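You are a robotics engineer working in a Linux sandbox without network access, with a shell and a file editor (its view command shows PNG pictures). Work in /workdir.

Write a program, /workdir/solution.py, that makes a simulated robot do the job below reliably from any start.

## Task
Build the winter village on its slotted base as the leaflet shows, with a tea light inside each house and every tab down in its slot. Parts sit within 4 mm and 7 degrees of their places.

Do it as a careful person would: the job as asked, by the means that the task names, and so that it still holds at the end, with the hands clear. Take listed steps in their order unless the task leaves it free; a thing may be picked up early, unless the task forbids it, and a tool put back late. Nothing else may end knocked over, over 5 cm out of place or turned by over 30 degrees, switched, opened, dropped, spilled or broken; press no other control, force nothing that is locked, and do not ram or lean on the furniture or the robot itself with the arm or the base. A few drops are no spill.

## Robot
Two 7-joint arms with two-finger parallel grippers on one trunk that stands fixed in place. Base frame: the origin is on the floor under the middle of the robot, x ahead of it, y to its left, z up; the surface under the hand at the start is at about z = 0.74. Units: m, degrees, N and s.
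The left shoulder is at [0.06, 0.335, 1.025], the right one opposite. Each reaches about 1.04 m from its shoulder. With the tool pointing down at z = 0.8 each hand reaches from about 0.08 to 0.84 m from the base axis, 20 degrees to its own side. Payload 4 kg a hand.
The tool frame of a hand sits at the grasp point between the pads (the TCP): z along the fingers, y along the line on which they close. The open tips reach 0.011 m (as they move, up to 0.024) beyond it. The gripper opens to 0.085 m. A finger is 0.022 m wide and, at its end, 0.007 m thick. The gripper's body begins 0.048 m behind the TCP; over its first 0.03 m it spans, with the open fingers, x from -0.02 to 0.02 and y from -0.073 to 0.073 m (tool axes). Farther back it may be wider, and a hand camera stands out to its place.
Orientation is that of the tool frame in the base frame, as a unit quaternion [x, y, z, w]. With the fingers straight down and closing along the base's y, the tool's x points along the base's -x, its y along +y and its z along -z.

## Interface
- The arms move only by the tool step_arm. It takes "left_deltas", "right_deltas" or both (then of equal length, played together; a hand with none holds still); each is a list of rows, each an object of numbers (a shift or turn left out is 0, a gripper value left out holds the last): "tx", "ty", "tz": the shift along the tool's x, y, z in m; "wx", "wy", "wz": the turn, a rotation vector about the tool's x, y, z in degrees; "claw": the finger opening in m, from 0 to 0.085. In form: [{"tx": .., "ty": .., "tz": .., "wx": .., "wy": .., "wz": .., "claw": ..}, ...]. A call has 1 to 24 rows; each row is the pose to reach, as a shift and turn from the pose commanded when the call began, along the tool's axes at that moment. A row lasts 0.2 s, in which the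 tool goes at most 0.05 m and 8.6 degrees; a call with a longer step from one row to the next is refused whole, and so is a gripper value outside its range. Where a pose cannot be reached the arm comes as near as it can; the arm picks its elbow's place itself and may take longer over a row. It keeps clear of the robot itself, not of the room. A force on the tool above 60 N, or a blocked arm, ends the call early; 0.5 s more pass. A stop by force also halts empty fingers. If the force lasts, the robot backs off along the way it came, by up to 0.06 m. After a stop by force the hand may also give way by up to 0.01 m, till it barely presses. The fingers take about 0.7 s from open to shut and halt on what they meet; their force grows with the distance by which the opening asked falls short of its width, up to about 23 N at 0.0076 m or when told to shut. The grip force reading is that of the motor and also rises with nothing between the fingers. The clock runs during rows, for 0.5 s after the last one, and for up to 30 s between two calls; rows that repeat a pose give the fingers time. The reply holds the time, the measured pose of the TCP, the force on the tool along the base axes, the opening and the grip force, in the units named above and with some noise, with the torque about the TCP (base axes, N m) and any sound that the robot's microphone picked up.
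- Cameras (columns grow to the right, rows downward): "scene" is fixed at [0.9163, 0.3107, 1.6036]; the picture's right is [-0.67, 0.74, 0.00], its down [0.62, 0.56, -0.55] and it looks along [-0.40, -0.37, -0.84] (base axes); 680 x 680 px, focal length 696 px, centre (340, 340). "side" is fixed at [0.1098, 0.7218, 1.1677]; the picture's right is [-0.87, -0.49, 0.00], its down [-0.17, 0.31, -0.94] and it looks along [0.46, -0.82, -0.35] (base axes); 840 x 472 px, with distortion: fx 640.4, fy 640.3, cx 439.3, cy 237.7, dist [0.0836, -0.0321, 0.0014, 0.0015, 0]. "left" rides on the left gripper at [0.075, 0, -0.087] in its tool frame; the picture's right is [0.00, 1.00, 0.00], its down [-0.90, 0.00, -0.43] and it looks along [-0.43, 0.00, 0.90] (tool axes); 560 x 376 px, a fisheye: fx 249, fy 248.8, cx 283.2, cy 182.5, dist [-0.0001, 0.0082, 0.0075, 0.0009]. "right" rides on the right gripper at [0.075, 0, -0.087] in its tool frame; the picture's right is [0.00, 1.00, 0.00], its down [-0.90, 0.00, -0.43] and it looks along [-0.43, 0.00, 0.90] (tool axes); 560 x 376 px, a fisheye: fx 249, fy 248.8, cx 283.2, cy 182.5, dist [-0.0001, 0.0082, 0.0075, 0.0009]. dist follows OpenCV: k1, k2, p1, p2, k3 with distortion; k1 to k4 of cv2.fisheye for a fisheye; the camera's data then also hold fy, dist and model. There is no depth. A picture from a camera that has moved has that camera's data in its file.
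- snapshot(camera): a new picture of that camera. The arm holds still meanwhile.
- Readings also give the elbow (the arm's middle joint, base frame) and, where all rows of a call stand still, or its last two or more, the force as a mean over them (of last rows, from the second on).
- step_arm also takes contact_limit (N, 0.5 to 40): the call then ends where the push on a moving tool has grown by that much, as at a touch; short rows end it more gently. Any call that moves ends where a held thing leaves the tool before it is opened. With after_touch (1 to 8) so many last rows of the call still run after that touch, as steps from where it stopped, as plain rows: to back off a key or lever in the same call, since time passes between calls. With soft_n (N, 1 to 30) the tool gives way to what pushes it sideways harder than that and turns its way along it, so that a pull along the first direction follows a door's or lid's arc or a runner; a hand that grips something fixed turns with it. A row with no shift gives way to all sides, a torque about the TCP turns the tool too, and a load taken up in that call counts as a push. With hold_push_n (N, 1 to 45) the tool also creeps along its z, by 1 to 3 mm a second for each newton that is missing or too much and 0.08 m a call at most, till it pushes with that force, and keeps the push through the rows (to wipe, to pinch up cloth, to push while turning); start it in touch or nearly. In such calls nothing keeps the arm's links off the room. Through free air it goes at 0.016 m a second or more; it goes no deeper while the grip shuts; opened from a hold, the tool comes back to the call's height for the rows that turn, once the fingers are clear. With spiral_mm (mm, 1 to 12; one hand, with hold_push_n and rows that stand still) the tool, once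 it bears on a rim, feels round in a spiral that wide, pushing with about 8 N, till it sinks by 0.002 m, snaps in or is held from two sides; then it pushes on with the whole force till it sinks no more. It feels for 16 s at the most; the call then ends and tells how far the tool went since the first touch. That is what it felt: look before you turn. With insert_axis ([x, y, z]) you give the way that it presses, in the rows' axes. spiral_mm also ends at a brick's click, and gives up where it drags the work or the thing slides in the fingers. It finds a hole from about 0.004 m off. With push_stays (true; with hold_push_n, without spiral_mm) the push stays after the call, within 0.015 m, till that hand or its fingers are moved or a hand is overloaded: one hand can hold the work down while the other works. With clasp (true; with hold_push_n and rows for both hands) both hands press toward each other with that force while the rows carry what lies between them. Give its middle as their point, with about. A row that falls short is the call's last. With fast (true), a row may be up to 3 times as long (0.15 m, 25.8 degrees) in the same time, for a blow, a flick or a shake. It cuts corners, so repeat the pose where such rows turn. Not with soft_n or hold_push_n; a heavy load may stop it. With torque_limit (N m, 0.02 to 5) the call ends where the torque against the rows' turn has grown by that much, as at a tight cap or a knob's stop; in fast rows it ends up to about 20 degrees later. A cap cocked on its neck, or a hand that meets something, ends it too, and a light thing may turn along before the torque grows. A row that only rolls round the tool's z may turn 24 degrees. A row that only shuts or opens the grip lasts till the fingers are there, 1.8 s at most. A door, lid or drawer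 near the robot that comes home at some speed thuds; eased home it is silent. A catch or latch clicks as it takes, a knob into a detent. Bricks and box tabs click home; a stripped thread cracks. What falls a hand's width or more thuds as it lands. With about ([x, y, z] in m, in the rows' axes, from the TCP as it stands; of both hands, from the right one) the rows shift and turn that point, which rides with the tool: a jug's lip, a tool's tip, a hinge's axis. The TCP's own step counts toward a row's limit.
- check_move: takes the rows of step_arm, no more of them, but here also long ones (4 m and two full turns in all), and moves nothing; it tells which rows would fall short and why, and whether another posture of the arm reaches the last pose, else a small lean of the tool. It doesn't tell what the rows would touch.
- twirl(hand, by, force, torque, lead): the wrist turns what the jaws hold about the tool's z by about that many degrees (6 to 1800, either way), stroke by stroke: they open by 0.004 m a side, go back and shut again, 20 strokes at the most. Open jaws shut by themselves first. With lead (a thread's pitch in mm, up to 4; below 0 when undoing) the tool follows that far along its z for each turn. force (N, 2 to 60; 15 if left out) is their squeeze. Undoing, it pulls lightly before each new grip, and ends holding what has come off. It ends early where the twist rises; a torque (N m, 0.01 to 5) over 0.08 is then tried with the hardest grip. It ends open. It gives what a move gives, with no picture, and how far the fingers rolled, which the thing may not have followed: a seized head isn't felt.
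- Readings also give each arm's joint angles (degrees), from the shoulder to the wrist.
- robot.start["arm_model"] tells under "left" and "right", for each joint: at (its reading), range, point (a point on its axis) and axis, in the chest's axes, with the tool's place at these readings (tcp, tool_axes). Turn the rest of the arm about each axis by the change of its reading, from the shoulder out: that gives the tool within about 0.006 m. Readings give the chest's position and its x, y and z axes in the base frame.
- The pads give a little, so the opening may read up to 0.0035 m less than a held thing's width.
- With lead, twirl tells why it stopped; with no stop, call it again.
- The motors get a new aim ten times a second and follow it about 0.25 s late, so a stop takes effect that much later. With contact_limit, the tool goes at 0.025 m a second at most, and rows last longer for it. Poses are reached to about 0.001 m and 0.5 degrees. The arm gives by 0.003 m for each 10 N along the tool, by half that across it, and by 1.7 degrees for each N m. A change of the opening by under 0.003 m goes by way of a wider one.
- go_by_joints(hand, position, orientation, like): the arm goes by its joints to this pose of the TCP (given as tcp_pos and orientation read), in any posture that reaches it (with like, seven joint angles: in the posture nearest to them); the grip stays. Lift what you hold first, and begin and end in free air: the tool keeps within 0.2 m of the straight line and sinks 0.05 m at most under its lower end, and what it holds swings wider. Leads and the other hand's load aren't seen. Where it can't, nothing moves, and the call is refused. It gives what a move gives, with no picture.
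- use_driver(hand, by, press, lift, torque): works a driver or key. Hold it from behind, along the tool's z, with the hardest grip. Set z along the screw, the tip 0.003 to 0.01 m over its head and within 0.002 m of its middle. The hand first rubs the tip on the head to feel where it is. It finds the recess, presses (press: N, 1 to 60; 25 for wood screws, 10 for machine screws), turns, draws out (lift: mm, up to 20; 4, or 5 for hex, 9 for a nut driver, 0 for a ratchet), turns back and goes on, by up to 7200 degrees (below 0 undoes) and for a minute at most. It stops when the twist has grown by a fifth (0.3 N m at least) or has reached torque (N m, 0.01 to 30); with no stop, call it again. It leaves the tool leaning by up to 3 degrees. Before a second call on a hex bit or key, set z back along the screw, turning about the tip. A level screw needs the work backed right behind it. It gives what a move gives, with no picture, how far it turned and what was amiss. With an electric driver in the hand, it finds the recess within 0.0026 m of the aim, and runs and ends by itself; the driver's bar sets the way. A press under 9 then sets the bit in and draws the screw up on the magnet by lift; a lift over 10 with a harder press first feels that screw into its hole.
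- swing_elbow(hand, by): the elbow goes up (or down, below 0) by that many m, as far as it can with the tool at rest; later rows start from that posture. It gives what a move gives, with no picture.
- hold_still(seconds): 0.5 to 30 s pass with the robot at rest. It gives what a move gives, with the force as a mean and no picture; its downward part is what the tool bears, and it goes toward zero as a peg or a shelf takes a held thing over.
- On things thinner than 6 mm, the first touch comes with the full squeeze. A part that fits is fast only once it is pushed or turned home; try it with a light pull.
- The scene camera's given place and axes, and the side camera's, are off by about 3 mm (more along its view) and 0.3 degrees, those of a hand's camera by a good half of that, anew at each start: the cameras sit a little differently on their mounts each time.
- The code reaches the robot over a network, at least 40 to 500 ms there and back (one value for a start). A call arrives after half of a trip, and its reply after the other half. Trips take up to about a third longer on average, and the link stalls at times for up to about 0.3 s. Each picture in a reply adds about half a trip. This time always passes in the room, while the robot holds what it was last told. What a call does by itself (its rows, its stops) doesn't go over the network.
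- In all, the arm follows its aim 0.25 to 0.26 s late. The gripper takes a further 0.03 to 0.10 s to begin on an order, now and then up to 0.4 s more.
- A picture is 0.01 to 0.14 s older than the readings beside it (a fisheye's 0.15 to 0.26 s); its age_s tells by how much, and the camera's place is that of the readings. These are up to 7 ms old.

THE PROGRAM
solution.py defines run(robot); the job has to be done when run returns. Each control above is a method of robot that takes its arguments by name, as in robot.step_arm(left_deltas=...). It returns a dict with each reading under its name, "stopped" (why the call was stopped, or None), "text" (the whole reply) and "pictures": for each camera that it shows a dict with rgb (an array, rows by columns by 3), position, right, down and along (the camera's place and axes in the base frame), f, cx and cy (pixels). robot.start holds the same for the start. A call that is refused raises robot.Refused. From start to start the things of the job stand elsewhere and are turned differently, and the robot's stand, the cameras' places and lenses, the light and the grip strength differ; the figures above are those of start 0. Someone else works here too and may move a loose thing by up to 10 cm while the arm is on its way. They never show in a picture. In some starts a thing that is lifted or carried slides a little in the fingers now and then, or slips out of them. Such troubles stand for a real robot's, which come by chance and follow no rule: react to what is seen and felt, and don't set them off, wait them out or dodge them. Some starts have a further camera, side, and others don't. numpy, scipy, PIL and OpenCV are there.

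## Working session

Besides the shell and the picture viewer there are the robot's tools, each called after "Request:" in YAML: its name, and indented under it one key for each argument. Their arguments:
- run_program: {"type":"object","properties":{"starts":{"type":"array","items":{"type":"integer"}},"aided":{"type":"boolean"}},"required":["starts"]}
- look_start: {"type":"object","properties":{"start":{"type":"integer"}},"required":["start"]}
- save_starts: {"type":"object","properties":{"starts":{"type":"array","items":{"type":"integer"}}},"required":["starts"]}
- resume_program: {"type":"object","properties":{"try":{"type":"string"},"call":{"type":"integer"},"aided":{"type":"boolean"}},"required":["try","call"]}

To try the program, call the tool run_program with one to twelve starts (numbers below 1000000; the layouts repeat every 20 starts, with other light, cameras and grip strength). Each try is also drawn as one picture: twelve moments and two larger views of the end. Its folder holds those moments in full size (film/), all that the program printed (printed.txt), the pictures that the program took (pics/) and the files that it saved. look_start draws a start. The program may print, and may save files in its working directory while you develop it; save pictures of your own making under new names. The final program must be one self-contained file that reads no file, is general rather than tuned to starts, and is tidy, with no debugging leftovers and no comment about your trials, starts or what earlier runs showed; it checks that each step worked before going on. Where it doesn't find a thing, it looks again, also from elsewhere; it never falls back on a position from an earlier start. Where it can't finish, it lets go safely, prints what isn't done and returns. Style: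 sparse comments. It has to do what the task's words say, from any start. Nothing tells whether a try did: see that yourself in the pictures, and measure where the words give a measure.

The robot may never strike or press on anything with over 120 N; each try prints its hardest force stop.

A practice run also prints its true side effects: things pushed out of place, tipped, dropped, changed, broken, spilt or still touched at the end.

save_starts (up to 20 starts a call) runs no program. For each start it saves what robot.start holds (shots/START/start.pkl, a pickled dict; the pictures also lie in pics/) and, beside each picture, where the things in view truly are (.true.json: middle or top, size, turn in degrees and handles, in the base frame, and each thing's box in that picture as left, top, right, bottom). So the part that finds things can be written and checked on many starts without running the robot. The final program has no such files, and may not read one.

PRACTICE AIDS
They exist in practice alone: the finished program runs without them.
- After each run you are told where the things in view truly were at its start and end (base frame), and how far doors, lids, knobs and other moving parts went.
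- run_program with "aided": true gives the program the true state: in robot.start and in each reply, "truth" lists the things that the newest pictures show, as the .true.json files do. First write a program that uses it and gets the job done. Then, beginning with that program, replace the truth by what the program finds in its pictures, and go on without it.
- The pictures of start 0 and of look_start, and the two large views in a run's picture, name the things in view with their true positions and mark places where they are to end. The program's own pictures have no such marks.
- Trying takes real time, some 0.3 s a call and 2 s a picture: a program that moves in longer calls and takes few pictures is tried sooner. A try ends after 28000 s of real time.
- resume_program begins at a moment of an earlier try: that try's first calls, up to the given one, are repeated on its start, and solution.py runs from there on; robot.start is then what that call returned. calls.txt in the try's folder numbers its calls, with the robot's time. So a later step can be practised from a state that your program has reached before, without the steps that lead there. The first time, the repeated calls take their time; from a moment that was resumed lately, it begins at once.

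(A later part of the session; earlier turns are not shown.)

Request:
run_program:
  starts: [41,43,44,46,47,50,51,54,55,56]
  aided: true

```text
start 41: the program ran to its end; ended at 5065 s after 2177 calls; force stops 0; side effects: none; picture: runs/015_start41/film.png
truly, at the start (base frame, m): blue gable wall middle [0.511, 0.36, 0.783], turned -90.0 degrees; blue side wall middle [0.451, -0.18, 0.772], turned -90.0 degrees; blue gable wall middle [0.391, -0.08, 0.783], turned -90.0 degrees; blue side wall middle [0.511, 0.46, 0.772], turned -90.0 degrees; blue chimney roof middle [0.285, 0.0, 0.771], turned -90.0 degrees; battery tea light middle [0.28, -0.147, 0.764], turned -31.0 degrees; teal gable wall middle [0.452, -0.08, 0.794], turned -90.0 degrees; teal side wall middle [0.391, 0.36, 0.781], turned -90.0 degrees; teal gable wall middle [0.512, -0.18, 0.794], turned -90.0 degrees; teal side wall middle [0.391, 0.46, 0.781], turned -90.0 degrees; teal chimney roof middle [0.26, 0.446, 0.774], turned 80.0 degrees; battery tea light middle [0.211, 0.028, 0.76], turned -141.0 degrees; tall fir foot middle [0.512, -0.08, 0.788], turned -90.0 degrees; tall fir crown middle [0.45, 0.36, 0.792], turned -90.0 degrees; short fir foot middle [0.451, 0.46, 0.778], turned -90.0 degrees; short fir crown middle [0.39, -0.18, 0.78], turned -90.0 degrees
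truly, at the end (base frame, m): blue gable wall middle [0.492, 0.198, 0.79], turned -89.0 degrees; blue side wall middle [0.469, 0.224, 0.779], turned -180.0 degrees; blue gable wall middle [0.446, 0.197, 0.79], turned 90.0 degrees; blue side wall middle [0.47, 0.171, 0.779], turned -179.0 degrees; blue chimney roof middle [0.469, 0.197, 0.822], turned -89.0 degrees; battery tea light middle [0.47, 0.101, 0.778], turned -27.0 degrees; teal gable wall middle [0.494, 0.101, 0.801], turned -89.0 degrees; teal side wall middle [0.47, 0.075, 0.788], turned 1.0 degrees; teal gable wall middle [0.446, 0.101, 0.801], turned 90.0 degrees; teal side wall middle [0.47, 0.128, 0.788], turned 1.0 degrees; teal chimney roof middle [0.471, 0.101, 0.841], turned 91.0 degrees; battery tea light middle [0.469, 0.197, 0.778], turned -101.0 degrees; tall fir foot middle [0.469, 0.026, 0.795], turned -89.0 degrees; tall fir crown middle [0.469, 0.026, 0.81], turned 1.0 degrees; short fir foot middle [0.459, 0.267, 0.785], turned -89.0 degrees; short fir crown middle [0.459, 0.267, 0.798], turned 0.0 degrees
Setback: the tea light slipped out of the fingers.
Setback: the fingers did not close on the tea light.
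Setback: the tea light slipped out of the fingers.
Setback: the blue side wall slipped out of the fingers.
Setback: the teal side wall slipped out of the fingers.
Setback: the blue gable wall slipped out of the fingers.
Setback: the teal gable wall slipped out of the fingers.
Setback: the teal gable wall slipped out of the fingers.
Setback: the blue roof slipped out of the fingers.
Setback: the teal roof slipped out of the fingers.
Setback: the short fir foot slipped out of the fingers.
Setback: the short fir foot did not go down into its place.
Setback: the tall fir foot slipped out of the fingers.
Setback: the fence slipped out of the fingers.
Setback: the fence slipped out of the fingers.
Setback: the fence slipped out of the fingers.
Setback: the fence slipped out of the fingers.
Setback: the fence slipped out of the fingers.
Setback: the fingers did not close on the fence.
Setback: the bear is not where it was.
Setback: the bear slipped out of the fingers.
Setback: the fingers did not close on the bear.
Setback: the right arm finds no way to where it is needed.
Setback: the right arm finds no way to where it is needed.
Setback: the right arm finds no way to where it is needed.
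The village is built.

start 43: the program ran to its end; ended at 3664 s after 1483 calls; force stops 0; side effects: none; picture: runs/015_start43/film.png
truly, at the start (base frame, m): blue gable wall middle [0.511, 0.31, 0.783], turned -90.0 degrees; blue side wall middle [0.451, -0.23, 0.772], turned -90.0 degrees; blue gable wall middle [0.391, -0.13, 0.783], turned -90.0 degrees; blue side wall middle [0.511, 0.41, 0.772], turned -90.0 degrees; blue chimney roof middle [0.239, 0.028, 0.769], turned 22.0 degrees; battery tea light middle [0.285, -0.142, 0.764], turned 11.0 degrees; teal gable wall middle [0.452, -0.13, 0.794], turned -90.0 degrees; teal side wall middle [0.391, 0.31, 0.781], turned -90.0 degrees; teal gable wall middle [0.512, -0.23, 0.794], turned -90.0 degrees; teal side wall middle [0.391, 0.41, 0.781], turned -90.0 degrees; teal chimney roof middle [0.274, 0.193, 0.774], turned 150.0 degrees; battery tea light middle [0.283, 0.305, 0.764], turned -21.0 degrees; tall fir foot middle [0.512, -0.13, 0.788], turned -90.0 degrees; tall fir crown middle [0.45, 0.31, 0.792], turned -90.0 degrees; short fir foot middle [0.451, 0.41, 0.778], turned -90.0 degrees; short fir crown middle [0.39, -0.23, 0.78], turned -90.0 degrees
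truly, at the end (base frame, m): blue gable wall middle [0.489, 0.147, 0.79], turned 90.0 degrees; blue side wall middle [0.465, 0.174, 0.779], turned 180.0 degrees; blue gable wall middle [0.442, 0.148, 0.79], turned -90.0 degrees; blue side wall middle [0.465, 0.122, 0.779], turned 0.0 degrees; blue chimney roof middle [0.452, 0.253, 0.771], turned -86.0 degrees; battery tea light middle [0.464, 0.051, 0.778], turned 13.0 degrees; teal gable wall middle [0.492, 0.056, 0.808], turned -89.0 degrees; teal side wall middle [0.464, 0.025, 0.788], turned 0.0 degrees; teal gable wall middle [0.437, 0.056, 0.808], turned -91.0 degrees; teal side wall middle [0.465, 0.078, 0.788], turned 0.0 degrees; teal chimney roof middle [0.464, 0.108, 0.807], turned -99.0 degrees; battery tea light middle [0.466, 0.148, 0.778], turned 32.0 degrees; tall fir foot middle [0.513, -0.125, 0.788], turned -90.0 degrees; tall fir crown middle [0.458, 0.313, 0.792], turned -90.0 degrees; short fir foot middle [0.298, 0.17, 0.749], turned 150.0 degrees; short fir crown middle [0.396, -0.224, 0.78], turned -90.0 degrees
Setback: the tea light slipped out of the fingers.
Setback: the tea light slipped out of the fingers.
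Setback: the blue side wall slipped out of the fingers.
Setback: the blue side wall did not go down into its place.
Setback: the blue side wall slipped out of the fingers.
Setback: the teal side wall slipped out of the fingers.
Setback: the blue gable wall slipped out of the fingers.
Setback: the teal gable wall slipped out of the fingers.
Setback: the blue roof slipped out of the fingers.
Setback: the teal roof slipped out of the fingers.
Setback: the short fir foot slipped out of the fingers.
Setback: the short fir foot is not seen in the fingers.
Setback: the short fir foot did not go down into its place.
Setback: the short fir foot did not go down into its place.
Setback: the short fir foot did not go down into its place.
Setback: the short fir foot did not go down into its place.
Setback: the short fir foot had to be put down.
Setback: the short fir foot did not go down into its place.
Setback: the short fir foot did not go down into its place.
Setback: the short fir foot did not go down into its place.
Setback: the short fir foot did not go down into its place.
Setback: the short fir foot did not go down into its place.
Stopping: the short fir foot could not be brought to its place.
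Not in place: short fir foot, tall fir foot, short fir crown, tall fir crown, fence, bear.

start 44: the program ran to its end; ended at 4006 s after 1692 calls; force stops 0; side effects: none; picture: runs/015_start44/film.png
truly, at the start (base frame, m): blue gable wall middle [0.561, 0.26, 0.783], turned -90.0 degrees; blue side wall middle [0.501, -0.28, 0.772], turned -90.0 degrees; blue gable wall middle [0.442, -0.18, 0.783], turned -90.0 degrees; blue side wall middle [0.561, 0.36, 0.772], turned -90.0 degrees; blue chimney roof middle [0.319, -0.262, 0.771], turned 32.0 degrees; battery tea light middle [0.304, 0.316, 0.764], turned -96.0 degrees; teal gable wall middle [0.502, -0.18, 0.794], turned -90.0 degrees; teal side wall middle [0.441, 0.26, 0.781], turned -90.0 degrees; teal gable wall middle [0.562, -0.28, 0.794], turned -90.0 degrees; teal side wall middle [0.441, 0.36, 0.781], turned -90.0 degrees; teal chimney roof middle [0.356, 0.064, 0.774], turned 102.0 degrees; battery tea light middle [0.283, 0.082, 0.764], turned -107.0 degrees; tall fir foot middle [0.562, -0.18, 0.788], turned -90.0 degrees; tall fir crown middle [0.5, 0.26, 0.792], turned -90.0 degrees; short fir foot middle [0.501, 0.36, 0.778], turned -90.0 degrees; short fir crown middle [0.44, -0.28, 0.78], turned -90.0 degrees
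truly, at the end (base frame, m): blue gable wall middle [0.539, 0.096, 0.79], turned -90.0 degrees; blue side wall middle [0.515, 0.122, 0.779], turned 0.0 degrees; blue gable wall middle [0.492, 0.096, 0.79], turned -89.0 degrees; blue side wall middle [0.516, 0.069, 0.779], turned 0.0 degrees; blue chimney roof middle [0.516, 0.096, 0.822], turned 90.0 degrees; battery tea light middle [0.515, -0.001, 0.778], turned -146.0 degrees; teal gable wall middle [0.539, 0.0, 0.801], turned -90.0 degrees; teal side wall middle [0.516, -0.027, 0.788], turned 0.0 degrees; teal gable wall middle [0.492, 0.0, 0.801], turned -90.0 degrees; teal side wall middle [0.516, 0.026, 0.788], turned 0.0 degrees; teal chimney roof middle [0.515, 0.0, 0.841], turned 90.0 degrees; battery tea light middle [0.516, 0.095, 0.778], turned -145.0 degrees; tall fir foot middle [0.514, -0.076, 0.795], turned -90.0 degrees; tall fir crown middle [0.515, -0.076, 0.81], turned 0.0 degrees; short fir foot middle [0.505, 0.166, 0.785], turned -90.0 degrees; short fir crown middle [0.504, 0.166, 0.798], turned 0.0 degrees
Setback: the tea light slipped out of the fingers.
Setback: the blue side wall did not go down into its place.
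Setback: the blue side wall slipped out of the fingers.
Setback: the right arm finds no way to where it is needed.
Setback: the blue side wall did not go down into its place.
Setback: the teal side wall slipped out of the fingers.
Setback: the blue roof slipped out of the fingers.
Setback: the short fir foot slipped out of the fingers.
Setback: the tall fir foot slipped out of the fingers.
Setback: the short fir crown slipped out of the fingers.
Setback: the tall fir crown slipped out of the fingers.
Setback: the fence is not where it was.
Setback: the fence had to be put down.
Setback: the fence slipped out of the fingers.
Setback: the bear is not where it was.
The village is built.

start 46: the program ran to its end; ended at 4239 s after 1854 calls; force stops 0; side effects: none; picture: runs/015_start46/film.png
truly, at the start (base frame, m): blue gable wall middle [0.561, 0.31, 0.783], turned -90.0 degrees; blue side wall middle [0.501, -0.23, 0.772], turned -90.0 degrees; blue gable wall middle [0.442, -0.13, 0.783], turned -90.0 degrees; blue side wall middle [0.561, 0.41, 0.772], turned -90.0 degrees; blue chimney roof middle [0.353, 0.035, 0.771], turned -43.0 degrees; battery tea light middle [0.36, 0.224, 0.764], turned 121.0 degrees; teal gable wall middle [0.502, -0.13, 0.794], turned -90.0 degrees; teal side wall middle [0.441, 0.31, 0.781], turned -90.0 degrees; teal gable wall middle [0.562, -0.23, 0.794], turned -90.0 degrees; teal side wall middle [0.441, 0.41, 0.781], turned -90.0 degrees; teal chimney roof middle [0.284, 0.207, 0.774], turned 103.0 degrees; battery tea light middle [0.26, 0.022, 0.76], turned -144.0 degrees; tall fir foot middle [0.562, -0.13, 0.788], turned -90.0 degrees; tall fir crown middle [0.5, 0.31, 0.792], turned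 -90.0 degrees; short fir foot middle [0.501, 0.41, 0.778], turned -90.0 degrees; short fir crown middle [0.44, -0.23, 0.78], turned -90.0 degrees
truly, at the end (base frame, m): blue gable wall middle [0.54, 0.14, 0.79], turned -91.0 degrees; blue side wall middle [0.517, 0.167, 0.779], turned 180.0 degrees; blue gable wall middle [0.494, 0.141, 0.79], turned -91.0 degrees; blue side wall middle [0.517, 0.114, 0.779], turned 180.0 degrees; blue chimney roof middle [0.517, 0.141, 0.822], turned 90.0 degrees; battery tea light middle [0.516, 0.141, 0.778], turned -68.0 degrees; teal gable wall middle [0.54, 0.044, 0.801], turned 89.0 degrees; teal side wall middle [0.516, 0.018, 0.788], turned 179.0 degrees; teal gable wall middle [0.493, 0.045, 0.802], turned -90.0 degrees; teal side wall middle [0.516, 0.071, 0.788], turned 179.0 degrees; teal chimney roof middle [0.516, 0.045, 0.841], turned 89.0 degrees; battery tea light middle [0.515, 0.045, 0.778], turned -51.0 degrees; tall fir foot middle [0.469, 0.012, 0.767], turned 39.0 degrees; tall fir crown middle [0.51, 0.308, 0.792], turned -90.0 degrees; short fir foot middle [0.507, 0.211, 0.785], turned -91.0 degrees; short fir crown middle [0.448, -0.231, 0.78], turned -90.0 degrees
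Setback: the tea light slipped out of the fingers.
Setback: the blue side wall did not go down into its place.
Setback: the blue side wall did not go down into its place.
Setback: the blue side wall does not sit in its place.
Setback: the teal side wall slipped out of the fingers.
Setback: the teal side wall slipped out of the fingers.
Setback: the blue gable wall did not go down into its place.
Setback: the blue gable wall did not go down into its place.
Setback: the blue gable wall did not go down into its place.
Setback: the blue gable wall did not go down into its place.
Setback: the blue gable wall did not go down into its place.
Setback: the blue gable wall did not go down into its place.
Setback: the blue gable wall does not sit in its place.
Setback: the blue gable wall did not go down into its place.
Setback: the teal gable wall slipped out of the fingers.
Setback: the fingers met something on the way to the teal gable wall.
Setback: the fingers met something on the way to the teal gable wall.
Setback: the teal gable wall slipped out of the fingers.
Setback: the blue roof slipped out of the fingers.
Setback: the teal roof slipped out of the fingers.
Setback: the fingers met something on the way to the tall fir foot.
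Setback: the tall fir foot slipped out of the fingers.
Setback: the fingers did not close on the tall fir foot.
Setback: no hand can take the tall fir foot.
Setback: no hand can take the tall fir foot.
Setback: no hand can take the tall fir foot.
Setback: no hand can take the tall fir foot.
Setback: no hand can take the tall fir foot.
Setback: no hand can take the tall fir foot.
Setback: no hand can take the tall fir foot.
Setback: no hand can take the tall fir foot.
Setback: no hand can take the tall fir foot.
Stopping: the tall fir foot could not be brought to its place.
Not in place: tall fir foot, short fir crown, tall fir crown, fence, bear.

start 47: the program ran to its end; ended at 3888 s after 1694 calls; force stops 0; side effects: none; picture: runs/015_start47/film.png
truly, at the start (base frame, m): blue gable wall middle [0.561, 0.16, 0.783], turned -90.0 degrees; blue side wall middle [0.501, -0.38, 0.772], turned -90.0 degrees; blue gable wall middle [0.442, -0.28, 0.783], turned -90.0 degrees; blue side wall middle [0.561, 0.26, 0.772], turned -90.0 degrees; blue chimney roof middle [0.293, -0.282, 0.767], turned 8.0 degrees; battery tea light middle [0.37, -0.125, 0.764], turned -116.0 degrees; teal gable wall middle [0.502, -0.28, 0.794], turned -90.0 degrees; teal side wall middle [0.441, 0.16, 0.781], turned -90.0 degrees; teal gable wall middle [0.562, -0.38, 0.794], turned -90.0 degrees; teal side wall middle [0.441, 0.26, 0.781], turned -90.0 degrees; teal chimney roof middle [0.327, 0.053, 0.774], turned 93.0 degrees; battery tea light middle [0.307, 0.175, 0.764], turned 77.0 degrees; tall fir foot middle [0.562, -0.28, 0.788], turned -90.0 degrees; tall fir crown middle [0.5, 0.16, 0.792], turned -90.0 degrees; short fir foot middle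 [0.501, 0.26, 0.778], turned -90.0 degrees; short fir crown middle [0.44, -0.38, 0.78], turned -90.0 degrees
truly, at the end (base frame, m): blue gable wall middle [0.54, -0.006, 0.79], turned -89.0 degrees; blue side wall middle [0.516, 0.021, 0.779], turned -179.0 degrees; blue gable wall middle [0.492, -0.007, 0.79], turned -89.0 degrees; blue side wall middle [0.516, -0.032, 0.779], turned 1.0 degrees; blue chimney roof middle [0.517, -0.006, 0.822], turned 91.0 degrees; battery tea light middle [0.515, -0.006, 0.778], turned -125.0 degrees; teal gable wall middle [0.543, -0.102, 0.802], turned -89.0 degrees; teal side wall middle [0.517, -0.129, 0.788], turned 1.0 degrees; teal gable wall middle [0.494, -0.102, 0.801], turned -89.0 degrees; teal side wall middle [0.516, -0.076, 0.788], turned -179.0 degrees; teal chimney roof middle [0.517, -0.102, 0.841], turned 90.0 degrees; battery tea light middle [0.517, -0.102, 0.778], turned 1.0 degrees; tall fir foot middle [0.516, -0.177, 0.795], turned 91.0 degrees; tall fir crown middle [0.516, -0.177, 0.81], turned -179.0 degrees; short fir foot middle [0.505, 0.064, 0.785], turned 91.0 degrees; short fir crown middle [0.506, 0.064, 0.798], turned -179.0 degrees
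Setback: the tea light slipped out of the fingers.
Setback: the tea light slipped out of the fingers.
Setback: the blue side wall did not go down into its place.
Setback: the teal side wall slipped out of the fingers.
Setback: the blue gable wall slipped out of the fingers.
Setback: the blue gable wall slipped out of the fingers.
Setback: the short fir foot slipped out of the fingers.
Setback: the fingers did not close on the short fir foot.
Setback: the tall fir foot slipped out of the fingers.
Setback: the fingers did not close on the tall fir foot.
Setback: the tall fir crown slipped out of the fingers.
Setback: the fence slipped out of the fingers.
Setback: the fingers did not close on the fence.
Setback: the bear is not where it was.
Setback: the bear slipped out of the fingers.
The village is built.

start 50: the program ran to its end; ended at 5459 s after 2104 calls; force stops 0; side effects: none; picture: runs/015_start50/film.png
truly, at the start (base frame, m): blue gable wall middle [0.511, 0.21, 0.783], turned -90.0 degrees; blue side wall middle [0.451, -0.33, 0.772], turned -90.0 degrees; blue gable wall middle [0.391, -0.23, 0.783], turned -90.0 degrees; blue side wall middle [0.511, 0.31, 0.772], turned -90.0 degrees; blue chimney roof middle [0.243, -0.207, 0.771], turned -136.0 degrees; battery tea light middle [0.306, -0.309, 0.764], turned 46.0 degrees; teal gable wall middle [0.452, -0.23, 0.794], turned -90.0 degrees; teal side wall middle [0.391, 0.21, 0.781], turned -90.0 degrees; teal gable wall middle [0.512, -0.33, 0.794], turned -90.0 degrees; teal side wall middle [0.391, 0.31, 0.781], turned -90.0 degrees; teal chimney roof middle [0.26, 0.227, 0.774], turned 32.0 degrees; battery tea light middle [0.279, 0.311, 0.764], turned 88.0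 degrees; tall fir foot middle [0.512, -0.23, 0.788], turned -90.0 degrees; tall fir crown middle [0.45, 0.21, 0.792], turned -90.0 degrees; short fir foot middle [0.451, 0.31, 0.778], turned -90.0 degrees; short fir crown middle [0.39, -0.33, 0.78], turned -90.0 degrees
truly, at the end (base frame, m): blue gable wall middle [0.493, 0.043, 0.79], turned -90.0 degrees; blue side wall middle [0.47, 0.07, 0.779], turned 0.0 degrees; blue gable wall middle [0.446, 0.043, 0.79], turned 90.0 degrees; blue side wall middle [0.47, 0.017, 0.779], turned 0.0 degrees; blue chimney roof middle [0.47, 0.043, 0.822], turned -90.0 degrees; battery tea light middle [0.469, -0.053, 0.778], turned 53.0 degrees; teal gable wall middle [0.493, -0.053, 0.801], turned -90.0 degrees; teal side wall middle [0.469, -0.079, 0.788], turned 0.0 degrees; teal gable wall middle [0.446, -0.053, 0.801], turned -90.0 degrees; teal side wall middle [0.469, -0.026, 0.788], turned 180.0 degrees; teal chimney roof middle [0.469, -0.053, 0.841], turned 90.0 degrees; tall fir foot middle [0.467, -0.128, 0.795], turned -90.0 degrees; tall fir crown middle [0.467, -0.128, 0.81], turned 0.0 degrees; short fir foot middle [0.46, 0.114, 0.785], turned -90.0 degrees; short fir crown middle [0.461, 0.114, 0.798], turned -179.0 degrees; polar bear figure middle [0.401, 0.031, 0.784], turned -90.0 degrees
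Setback: the fingers did not close on the tea light.
Setback: the tea light slipped out of the fingers.
Setback: the tea light slipped out of the fingers.
Setback: the blue side wall did not go down into its place.
Setback: the blue side wall does not sit in its place.
Setback: the blue side wall slipped out of the fingers.
Setback: the blue side wall slipped out of the fingers.
Setback: the teal side wall slipped out of the fingers.
Setback: the fingers did not close on the teal side wall.
Setback: the fingers did not close on the teal side wall.
Setback: the fingers did not close on the teal side wall.
Setback: the fingers did not close on the teal side wall.
Setback: no hand can take the teal side wall.
Setback: the teal side wall slipped out of the fingers.
Setback: the fingers did not close on the teal side wall.
Setback: the fingers did not close on the teal side wall.
Setback: the blue gable wall slipped out of the fingers.
Setback: the teal roof slipped out of the fingers.
Setback: the fingers did not close on the short fir foot.
Setback: the fence slipped out of the fingers.
Setback: the bear is not where it was.
The village is built.

start 51: the program ran to its end; ended at 5351 s after 2621 calls; force stops 0; side effects: none; picture: runs/015_start51/film.png
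truly, at the start (base frame, m): blue gable wall middle [0.511, 0.26, 0.783], turned -90.0 degrees; blue side wall middle [0.451, -0.28, 0.772], turned -90.0 degrees; blue gable wall middle [0.392, -0.18, 0.783], turned -90.0 degrees; blue side wall middle [0.511, 0.36, 0.772], turned -90.0 degrees; blue chimney roof middle [0.267, -0.169, 0.771], turned -140.0 degrees; battery tea light middle [0.233, 0.249, 0.764], turned 103.0 degrees; teal gable wall middle [0.452, -0.18, 0.794], turned -90.0 degrees; teal side wall middle [0.391, 0.26, 0.781], turned -90.0 degrees; teal gable wall middle [0.512, -0.28, 0.794], turned -90.0 degrees; teal side wall middle [0.391, 0.36, 0.781], turned -90.0 degrees; teal chimney roof middle [0.325, 0.409, 0.77], turned 76.0 degrees; battery tea light middle [0.212, 0.022, 0.761], turned 121.0 degrees; tall fir foot middle [0.512, -0.18, 0.788], turned -90.0 degrees; tall fir crown middle [0.45, 0.26, 0.792], turned -90.0 degrees; short fir foot middle [0.451, 0.36, 0.778], turned -90.0 degrees; short fir crown middle [0.39, -0.28, 0.78], turned -90.0 degrees
truly, at the end (base frame, m): blue gable wall middle [0.49, 0.093, 0.79], turned 90.0 degrees; blue side wall middle [0.467, 0.12, 0.779], turned 0.0 degrees; blue gable wall middle [0.444, 0.093, 0.79], turned -89.0 degrees; blue side wall middle [0.467, 0.067, 0.779], turned -179.0 degrees; blue chimney roof middle [0.468, 0.093, 0.822], turned -90.0 degrees; battery tea light middle [0.467, -0.003, 0.778], turned 74.0 degrees; teal gable wall middle [0.491, -0.002, 0.801], turned -90.0 degrees; teal side wall middle [0.468, -0.029, 0.788], turned 1.0 degrees; teal gable wall middle [0.444, -0.003, 0.801], turned -90.0 degrees; teal side wall middle [0.467, 0.024, 0.788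], turned -179.0 degrees; teal chimney roof middle [0.469, -0.002, 0.841], turned 90.0 degrees; battery tea light middle [0.466, 0.093, 0.778], turned -131.0 degrees; tall fir foot middle [0.466, -0.078, 0.795], turned -90.0 degrees; tall fir crown middle [0.466, -0.078, 0.81], turned 1.0 degrees; short fir foot middle [0.457, 0.163, 0.785], turned 90.0 degrees; short fir crown middle [0.457, 0.163, 0.798], turned 1.0 degrees
Setback: the blue side wall slipped out of the fingers.
Setback: the blue side wall did not go down into its place.
Setback: the blue side wall slipped out of the fingers.
Setback: the blue side wall had to be put down.
Setback: the fingers did not close on the teal side wall.
Setback: the teal side wall slipped out of the fingers.
Setback: the teal side wall slipped out of the fingers.
Setback: the blue gable wall slipped out of the fingers.
Setback: the blue gable wall slipped out of the fingers.
Setback: the teal gable wall slipped out of the fingers.
Setback: the teal gable wall had to be put down.
Setback: the blue roof slipped out of the fingers.
Setback: the teal roof slipped out of the fingers.
Setback: the right arm finds no way to where it is needed.
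Setback: the short fir foot slipped out of the fingers.
Setback: the short fir foot slipped out of the fingers.
Setback: the tall fir foot slipped out of the fingers.
Setback: the short fir crown slipped out of the fingers.
Setback: the tall fir crown slipped out of the fingers.
Setback: the fence did not go down into its place.
Setback: the fence does not sit in its place.
Setback: the fence slipped out of the fingers.
Setback: the bear is not where it was.
Setback: no bear is to be seen.
Setback: the bear slipped out of the fingers.
Setback: the fingers did not close on the bear.
Setback: the fingers did not close on the bear.
Setback: the fingers did not close on the bear.
Setback: the fingers did not close on the bear.
Setback: the fingers did not close on the bear.
Setback: the fingers did not close on the bear.
Setback: the fingers did not close on the bear.
Setback: the fingers did not close on the bear.
Setback: the fingers did not close on the bear.
Stopping: the bear could not be brought to its place.
Not in place: bear.

start 54: the program ran to its end; ended at 1826 s after 1050 calls; force stops 0; side effects: none; picture: runs/015_start54/film.png
truly, at the start (base frame, m): blue gable wall middle [0.561, 0.26, 0.783], turned -90.0 degrees; blue side wall middle [0.501, -0.28, 0.772], turned -90.0 degrees; blue gable wall middle [0.442, -0.18, 0.783], turned -90.0 degrees; blue side wall middle [0.561, 0.36, 0.772], turned -90.0 degrees; blue chimney roof middle [0.292, -0.217, 0.771], turned -97.0 degrees; battery tea light middle [0.395, -0.274, 0.764], turned -137.0 degrees; teal gable wall middle [0.502, -0.18, 0.794], turned -90.0 degrees; teal side wall middle [0.441, 0.26, 0.781], turned -90.0 degrees; teal gable wall middle [0.562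, -0.28, 0.794], turned -90.0 degrees; teal side wall middle [0.441, 0.36, 0.781], turned -90.0 degrees; teal chimney roof middle [0.376, 0.359, 0.774], turned 161.0 degrees; battery tea light middle [0.376, 0.122, 0.764], turned 155.0 degrees; tall fir foot middle [0.562, -0.18, 0.788], turned -90.0 degrees; tall fir crown middle [0.5, 0.26, 0.792], turned -90.0 degrees; short fir foot middle [0.501, 0.36, 0.778], turned -90.0 degrees; short fir crown middle [0.44, -0.28, 0.78], turned -90.0 degrees
truly, at the end (base frame, m): blue gable wall middle [0.567, 0.262, 0.783], turned -89.0 degrees; blue side wall middle [0.516, 0.066, 0.779], turned 1.0 degrees; blue gable wall middle [0.457, -0.18, 0.783], turned -89.0 degrees; blue side wall middle [0.564, 0.362, 0.772], turned -89.0 degrees; blue chimney roof middle [0.306, -0.22, 0.771], turned -96.0 degrees; battery tea light middle [0.516, -0.004, 0.778], turned -2.0 degrees; teal gable wall middle [0.518, -0.179, 0.794], turned -89.0 degrees; teal side wall middle [0.447, 0.26, 0.781], turned -89.0 degrees; teal gable wall middle [0.58, -0.278, 0.794], turned -89.0 degrees; teal side wall middle [0.444, 0.36, 0.781], turned -89.0 degrees; teal chimney roof middle [0.378, 0.357, 0.774], turned 162.0 degrees; battery tea light middle [0.514, 0.093, 0.778], turned 139.0 degrees; tall fir foot middle [0.577, -0.178, 0.788], turned -89.0 degrees; tall fir crown middle [0.504, 0.261, 0.792], turned -89.0 degrees; short fir foot middle [0.504, 0.361, 0.778], turned -89.0 degrees; short fir crown middle [0.456, -0.28, 0.78], turned -89.0 degrees
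Setback: the tea light slipped out of the fingers.
Setback: the tea light slipped out of the fingers.
Setback: the blue side wall did not go down into its place.
Setback: the blue side wall did not go down into its place.
Setback: the blue side wall does not sit in its place.
Setback: the blue side wall did not go down into its place.
Setback: no blue side wall is to be seen.
Setback: no blue side wall is to be seen.
Setback: no blue side wall is to be seen.
Setback: no blue side wall is to be seen.
Setback: no blue side wall is to be seen.
Setback: no blue side wall is to be seen.
Setback: no blue side wall is to be seen.
Setback: no blue side wall is to be seen.
Setback: no blue side wall is to be seen.
Setback: no blue side wall is to be seen.
Setback: no blue side wall is to be seen.
Setback: no blue side wall is to be seen.
Stopping: the blue side wall could not be brought to its place.
Not in place: blue side wall, teal side wall, teal side wall, blue gable wall, blue gable wall, teal gable wall, teal gable wall, blue roof, teal roof, short fir foot, tall fir foot, short fir crown, tall fir crown, fence, bear.

start 55: the program ran to its end; ended at 4176 s after 1806 calls; force stops 0; side effects: none; picture: runs/015_start55/film.png
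truly, at the start (base frame, m): blue gable wall middle [0.511, 0.16, 0.783], turned -90.0 degrees; blue side wall middle [0.451, -0.38, 0.772], turned -90.0 degrees; blue gable wall middle [0.391, -0.28, 0.783], turned -90.0 degrees; blue side wall middle [0.511, 0.26, 0.772], turned -90.0 degrees; blue chimney roof middle [0.261, -0.088, 0.771], turned 72.0 degrees; battery tea light middle [0.251, 0.168, 0.764], turned 153.0 degrees; teal gable wall middle [0.452, -0.28, 0.794], turned -90.0 degrees; teal side wall middle [0.391, 0.16, 0.781], turned -90.0 degrees; teal gable wall middle [0.512, -0.38, 0.794], turned -90.0 degrees; teal side wall middle [0.391, 0.26, 0.781], turned -90.0 degrees; teal chimney roof middle [0.254, 0.085, 0.774], turned 12.0 degrees; battery tea light middle [0.216, 0.006, 0.761], turned -31.0 degrees; tall fir foot middle [0.512, -0.28, 0.788], turned -90.0 degrees; tall fir crown middle [0.45, 0.16, 0.792], turned -90.0 degrees; short fir foot middle [0.451, 0.26, 0.778], turned -90.0 degrees; short fir crown middle [0.39, -0.38, 0.78], turned -90.0 degrees
truly, at the end (base frame, m): blue gable wall middle [0.491, -0.005, 0.79], turned -90.0 degrees; blue side wall middle [0.467, 0.021, 0.779], turned -180.0 degrees; blue gable wall middle [0.444, -0.006, 0.79], turned -90.0 degrees; blue side wall middle [0.468, -0.032, 0.779], turned -180.0 degrees; blue chimney roof middle [0.467, -0.006, 0.822], turned 90.0 degrees; battery tea light middle [0.468, -0.101, 0.778], turned 37.0 degrees; teal gable wall middle [0.491, -0.101, 0.801], turned -90.0 degrees; teal side wall middle [0.467, -0.128, 0.788], turned -180.0 degrees; teal gable wall middle [0.444, -0.102, 0.801], turned -90.0 degrees; teal side wall middle [0.467, -0.075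, 0.788], turned -180.0 degrees; teal chimney roof middle [0.468, -0.102, 0.841], turned 91.0 degrees; battery tea light middle [0.467, -0.006, 0.778], turned 38.0 degrees; tall fir foot middle [0.466, -0.177, 0.795], turned 90.0 degrees; tall fir crown middle [0.46, 0.162, 0.792], turned -90.0 degrees; short fir foot middle [0.457, 0.064, 0.785], turned -90.0 degrees; short fir crown middle [0.347, -0.368, 0.749], turned -142.0 degrees
Setback: the tea light slipped out of the fingers.
Setback: the tea light slipped out of the fingers.
Setback: the blue side wall slipped out of the fingers.
Setback: the blue side wall did not go down into its place.
Setback: the blue side wall does not sit in its place.
Setback: the teal side wall slipped out of the fingers.
Setback: the teal side wall slipped out of the fingers.
Setback: the blue gable wall slipped out of the fingers.
Setback: the teal gable wall slipped out of the fingers.
Setback: the teal gable wall is not seen in the fingers.
Setback: the blue roof slipped out of the fingers.
Setback: the blue roof did not go down into its place.
Setback: the blue roof slipped out of the fingers.
Setback: the teal roof slipped out of the fingers.
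Setback: the tall fir foot slipped out of the fingers.
Setback: the fingers did not close on the tall fir foot.
Setback: the fingers did not close on the tall fir foot.
Setback: the tall fir foot slipped out of the fingers.
Setback: the short fir crown slipped out of the fingers.
Setback: the fingers did not close on the short fir crown.
Setback: the fingers did not close on the short fir crown.
Setback: no hand can take the short fir crown.
Setback: no hand can take the short fir crown.
Setback: no hand can take the short fir crown.
Setback: no hand can take the short fir crown.
Setback: no hand can take the short fir crown.
Setback: no hand can take the short fir crown.
Setback: no hand can take the short fir crown.
Setback: the fingers did not close on the short fir crown.
Setback: no hand can take the short fir crown.
Stopping: the short fir crown could not be brought to its place.
Not in place: short fir crown, tall fir crown, fence, bear.

start 56: the program did not end by itself; ended at 84 s after 50 calls; force stops 0; side effects: none; picture: runs/015_start56/film.png
truly, at the start (base frame, m): blue gable wall middle [0.611, 0.26, 0.783], turned -90.0 degrees; blue side wall middle [0.551, -0.28, 0.772], turned -90.0 degrees; blue gable wall middle [0.492, -0.18, 0.783], turned -90.0 degrees; blue side wall middle [0.611, 0.36, 0.772], turned -90.0 degrees; blue chimney roof middle [0.337, -0.052, 0.771], turned 142.0 degrees; battery tea light middle [0.647, 0.061, 0.764], turned -128.0 degrees; teal gable wall middle [0.552, -0.18, 0.794], turned -90.0 degrees; teal side wall middle [0.491, 0.26, 0.781], turned -90.0 degrees; teal gable wall middle [0.612, -0.28, 0.794], turned -90.0 degrees; teal side wall middle [0.491, 0.36, 0.781], turned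 -90.0 degrees; teal chimney roof middle [0.376, 0.351, 0.774], turned 80.0 degrees; battery tea light middle [0.376, -0.225, 0.764], turned -27.0 degrees; tall fir foot middle [0.612, -0.18, 0.788], turned -90.0 degrees; tall fir crown middle [0.55, 0.26, 0.792], turned -90.0 degrees; short fir foot middle [0.551, 0.36, 0.778], turned -90.0 degrees; short fir crown middle [0.49, -0.28, 0.78], turned -90.0 degrees
truly, at the end (base frame, m): blue gable wall middle [0.611, 0.26, 0.783], turned -90.0 degrees; blue side wall middle [0.551, -0.28, 0.772], turned -90.0 degrees; blue gable wall middle [0.492, -0.18, 0.783], turned -90.0 degrees; blue side wall middle [0.611, 0.36, 0.772], turned -90.0 degrees; blue chimney roof middle [0.337, -0.052, 0.771], turned 142.0 degrees; battery tea light middle [0.647, 0.061, 0.764], turned -128.0 degrees; teal gable wall middle [0.552, -0.18, 0.794], turned -90.0 degrees; teal side wall middle [0.491, 0.26, 0.781], turned -90.0 degrees; teal gable wall middle [0.612, -0.28, 0.794], turned -90.0 degrees; teal side wall middle [0.491, 0.36, 0.781], turned -90.0 degrees; teal chimney roof middle [0.376, 0.351, 0.774], turned 80.0 degrees; battery tea light middle [0.376, -0.225, 0.764], turned -27.0 degrees; tall fir foot middle [0.612, -0.18, 0.788], turned -90.0 degrees; tall fir crown middle [0.55, 0.26, 0.792], turned -90.0 degrees; short fir foot middle [0.551, 0.36, 0.778], turned -90.0 degrees; short fir crown middle [0.49, -0.28, 0.78], turned -90.0 degrees
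```

```bash
cd /workdir; ls; ls runs | tail -15; wc -l src/*; cat lg; cat dev.sh build.sh
```

```text
bak1
bak2
build.sh
cal.pkl
camlib.py
cand.pkl
cand0.pkl
cand1.pkl
clean.py
dbg.py
dev.sh
e1.py
ed.py
ev.py
lg
mot.py
pal2.pkl
pics
raw.py
runs
s0.txt
s1.txt
shots
show.py
showparts.py
showroof.py
solution.py
src
start0
t1.py
t2.py
t3.py
t_base.py
t_c.py
t_c2.py
t_c3.py
t_cal.py
t_col.py
t_i.py
t_pal.py
t_pal2.py
t_plan.py
t_s.py
t_u.py
t_w.py
tr.py
v
014_start12
014_start13
014_start17
014_start18
014_start2
015_start41
015_start43
015_start44
015_start46
015_start47
015_start50
015_start51
015_start54
015_start55
015_start56
  416 src/a_geom.py
  266 src/b_vision.py
  261 src/c_arm.py
  347 src/d_bench.py
  290 src/e_job.py
    1 src/x_drop.py
    1 src/x_run.py
   27 src/x_test.py
  101 src/z_debug.py
 1710 total
#!/bin/sh
grep -E "${2:-.}" runs/$1/log.txt | cut -c1-${4:-170} | head -${3:-40}
cat src/[a-e]_*.py src/z_debug.py ${1:-src/x_run.py} > solution.py; cat src/[a-e]_*.py > clean.py; python3 -c "import solution"
cat src/[a-e]_*.py > solution.py
```

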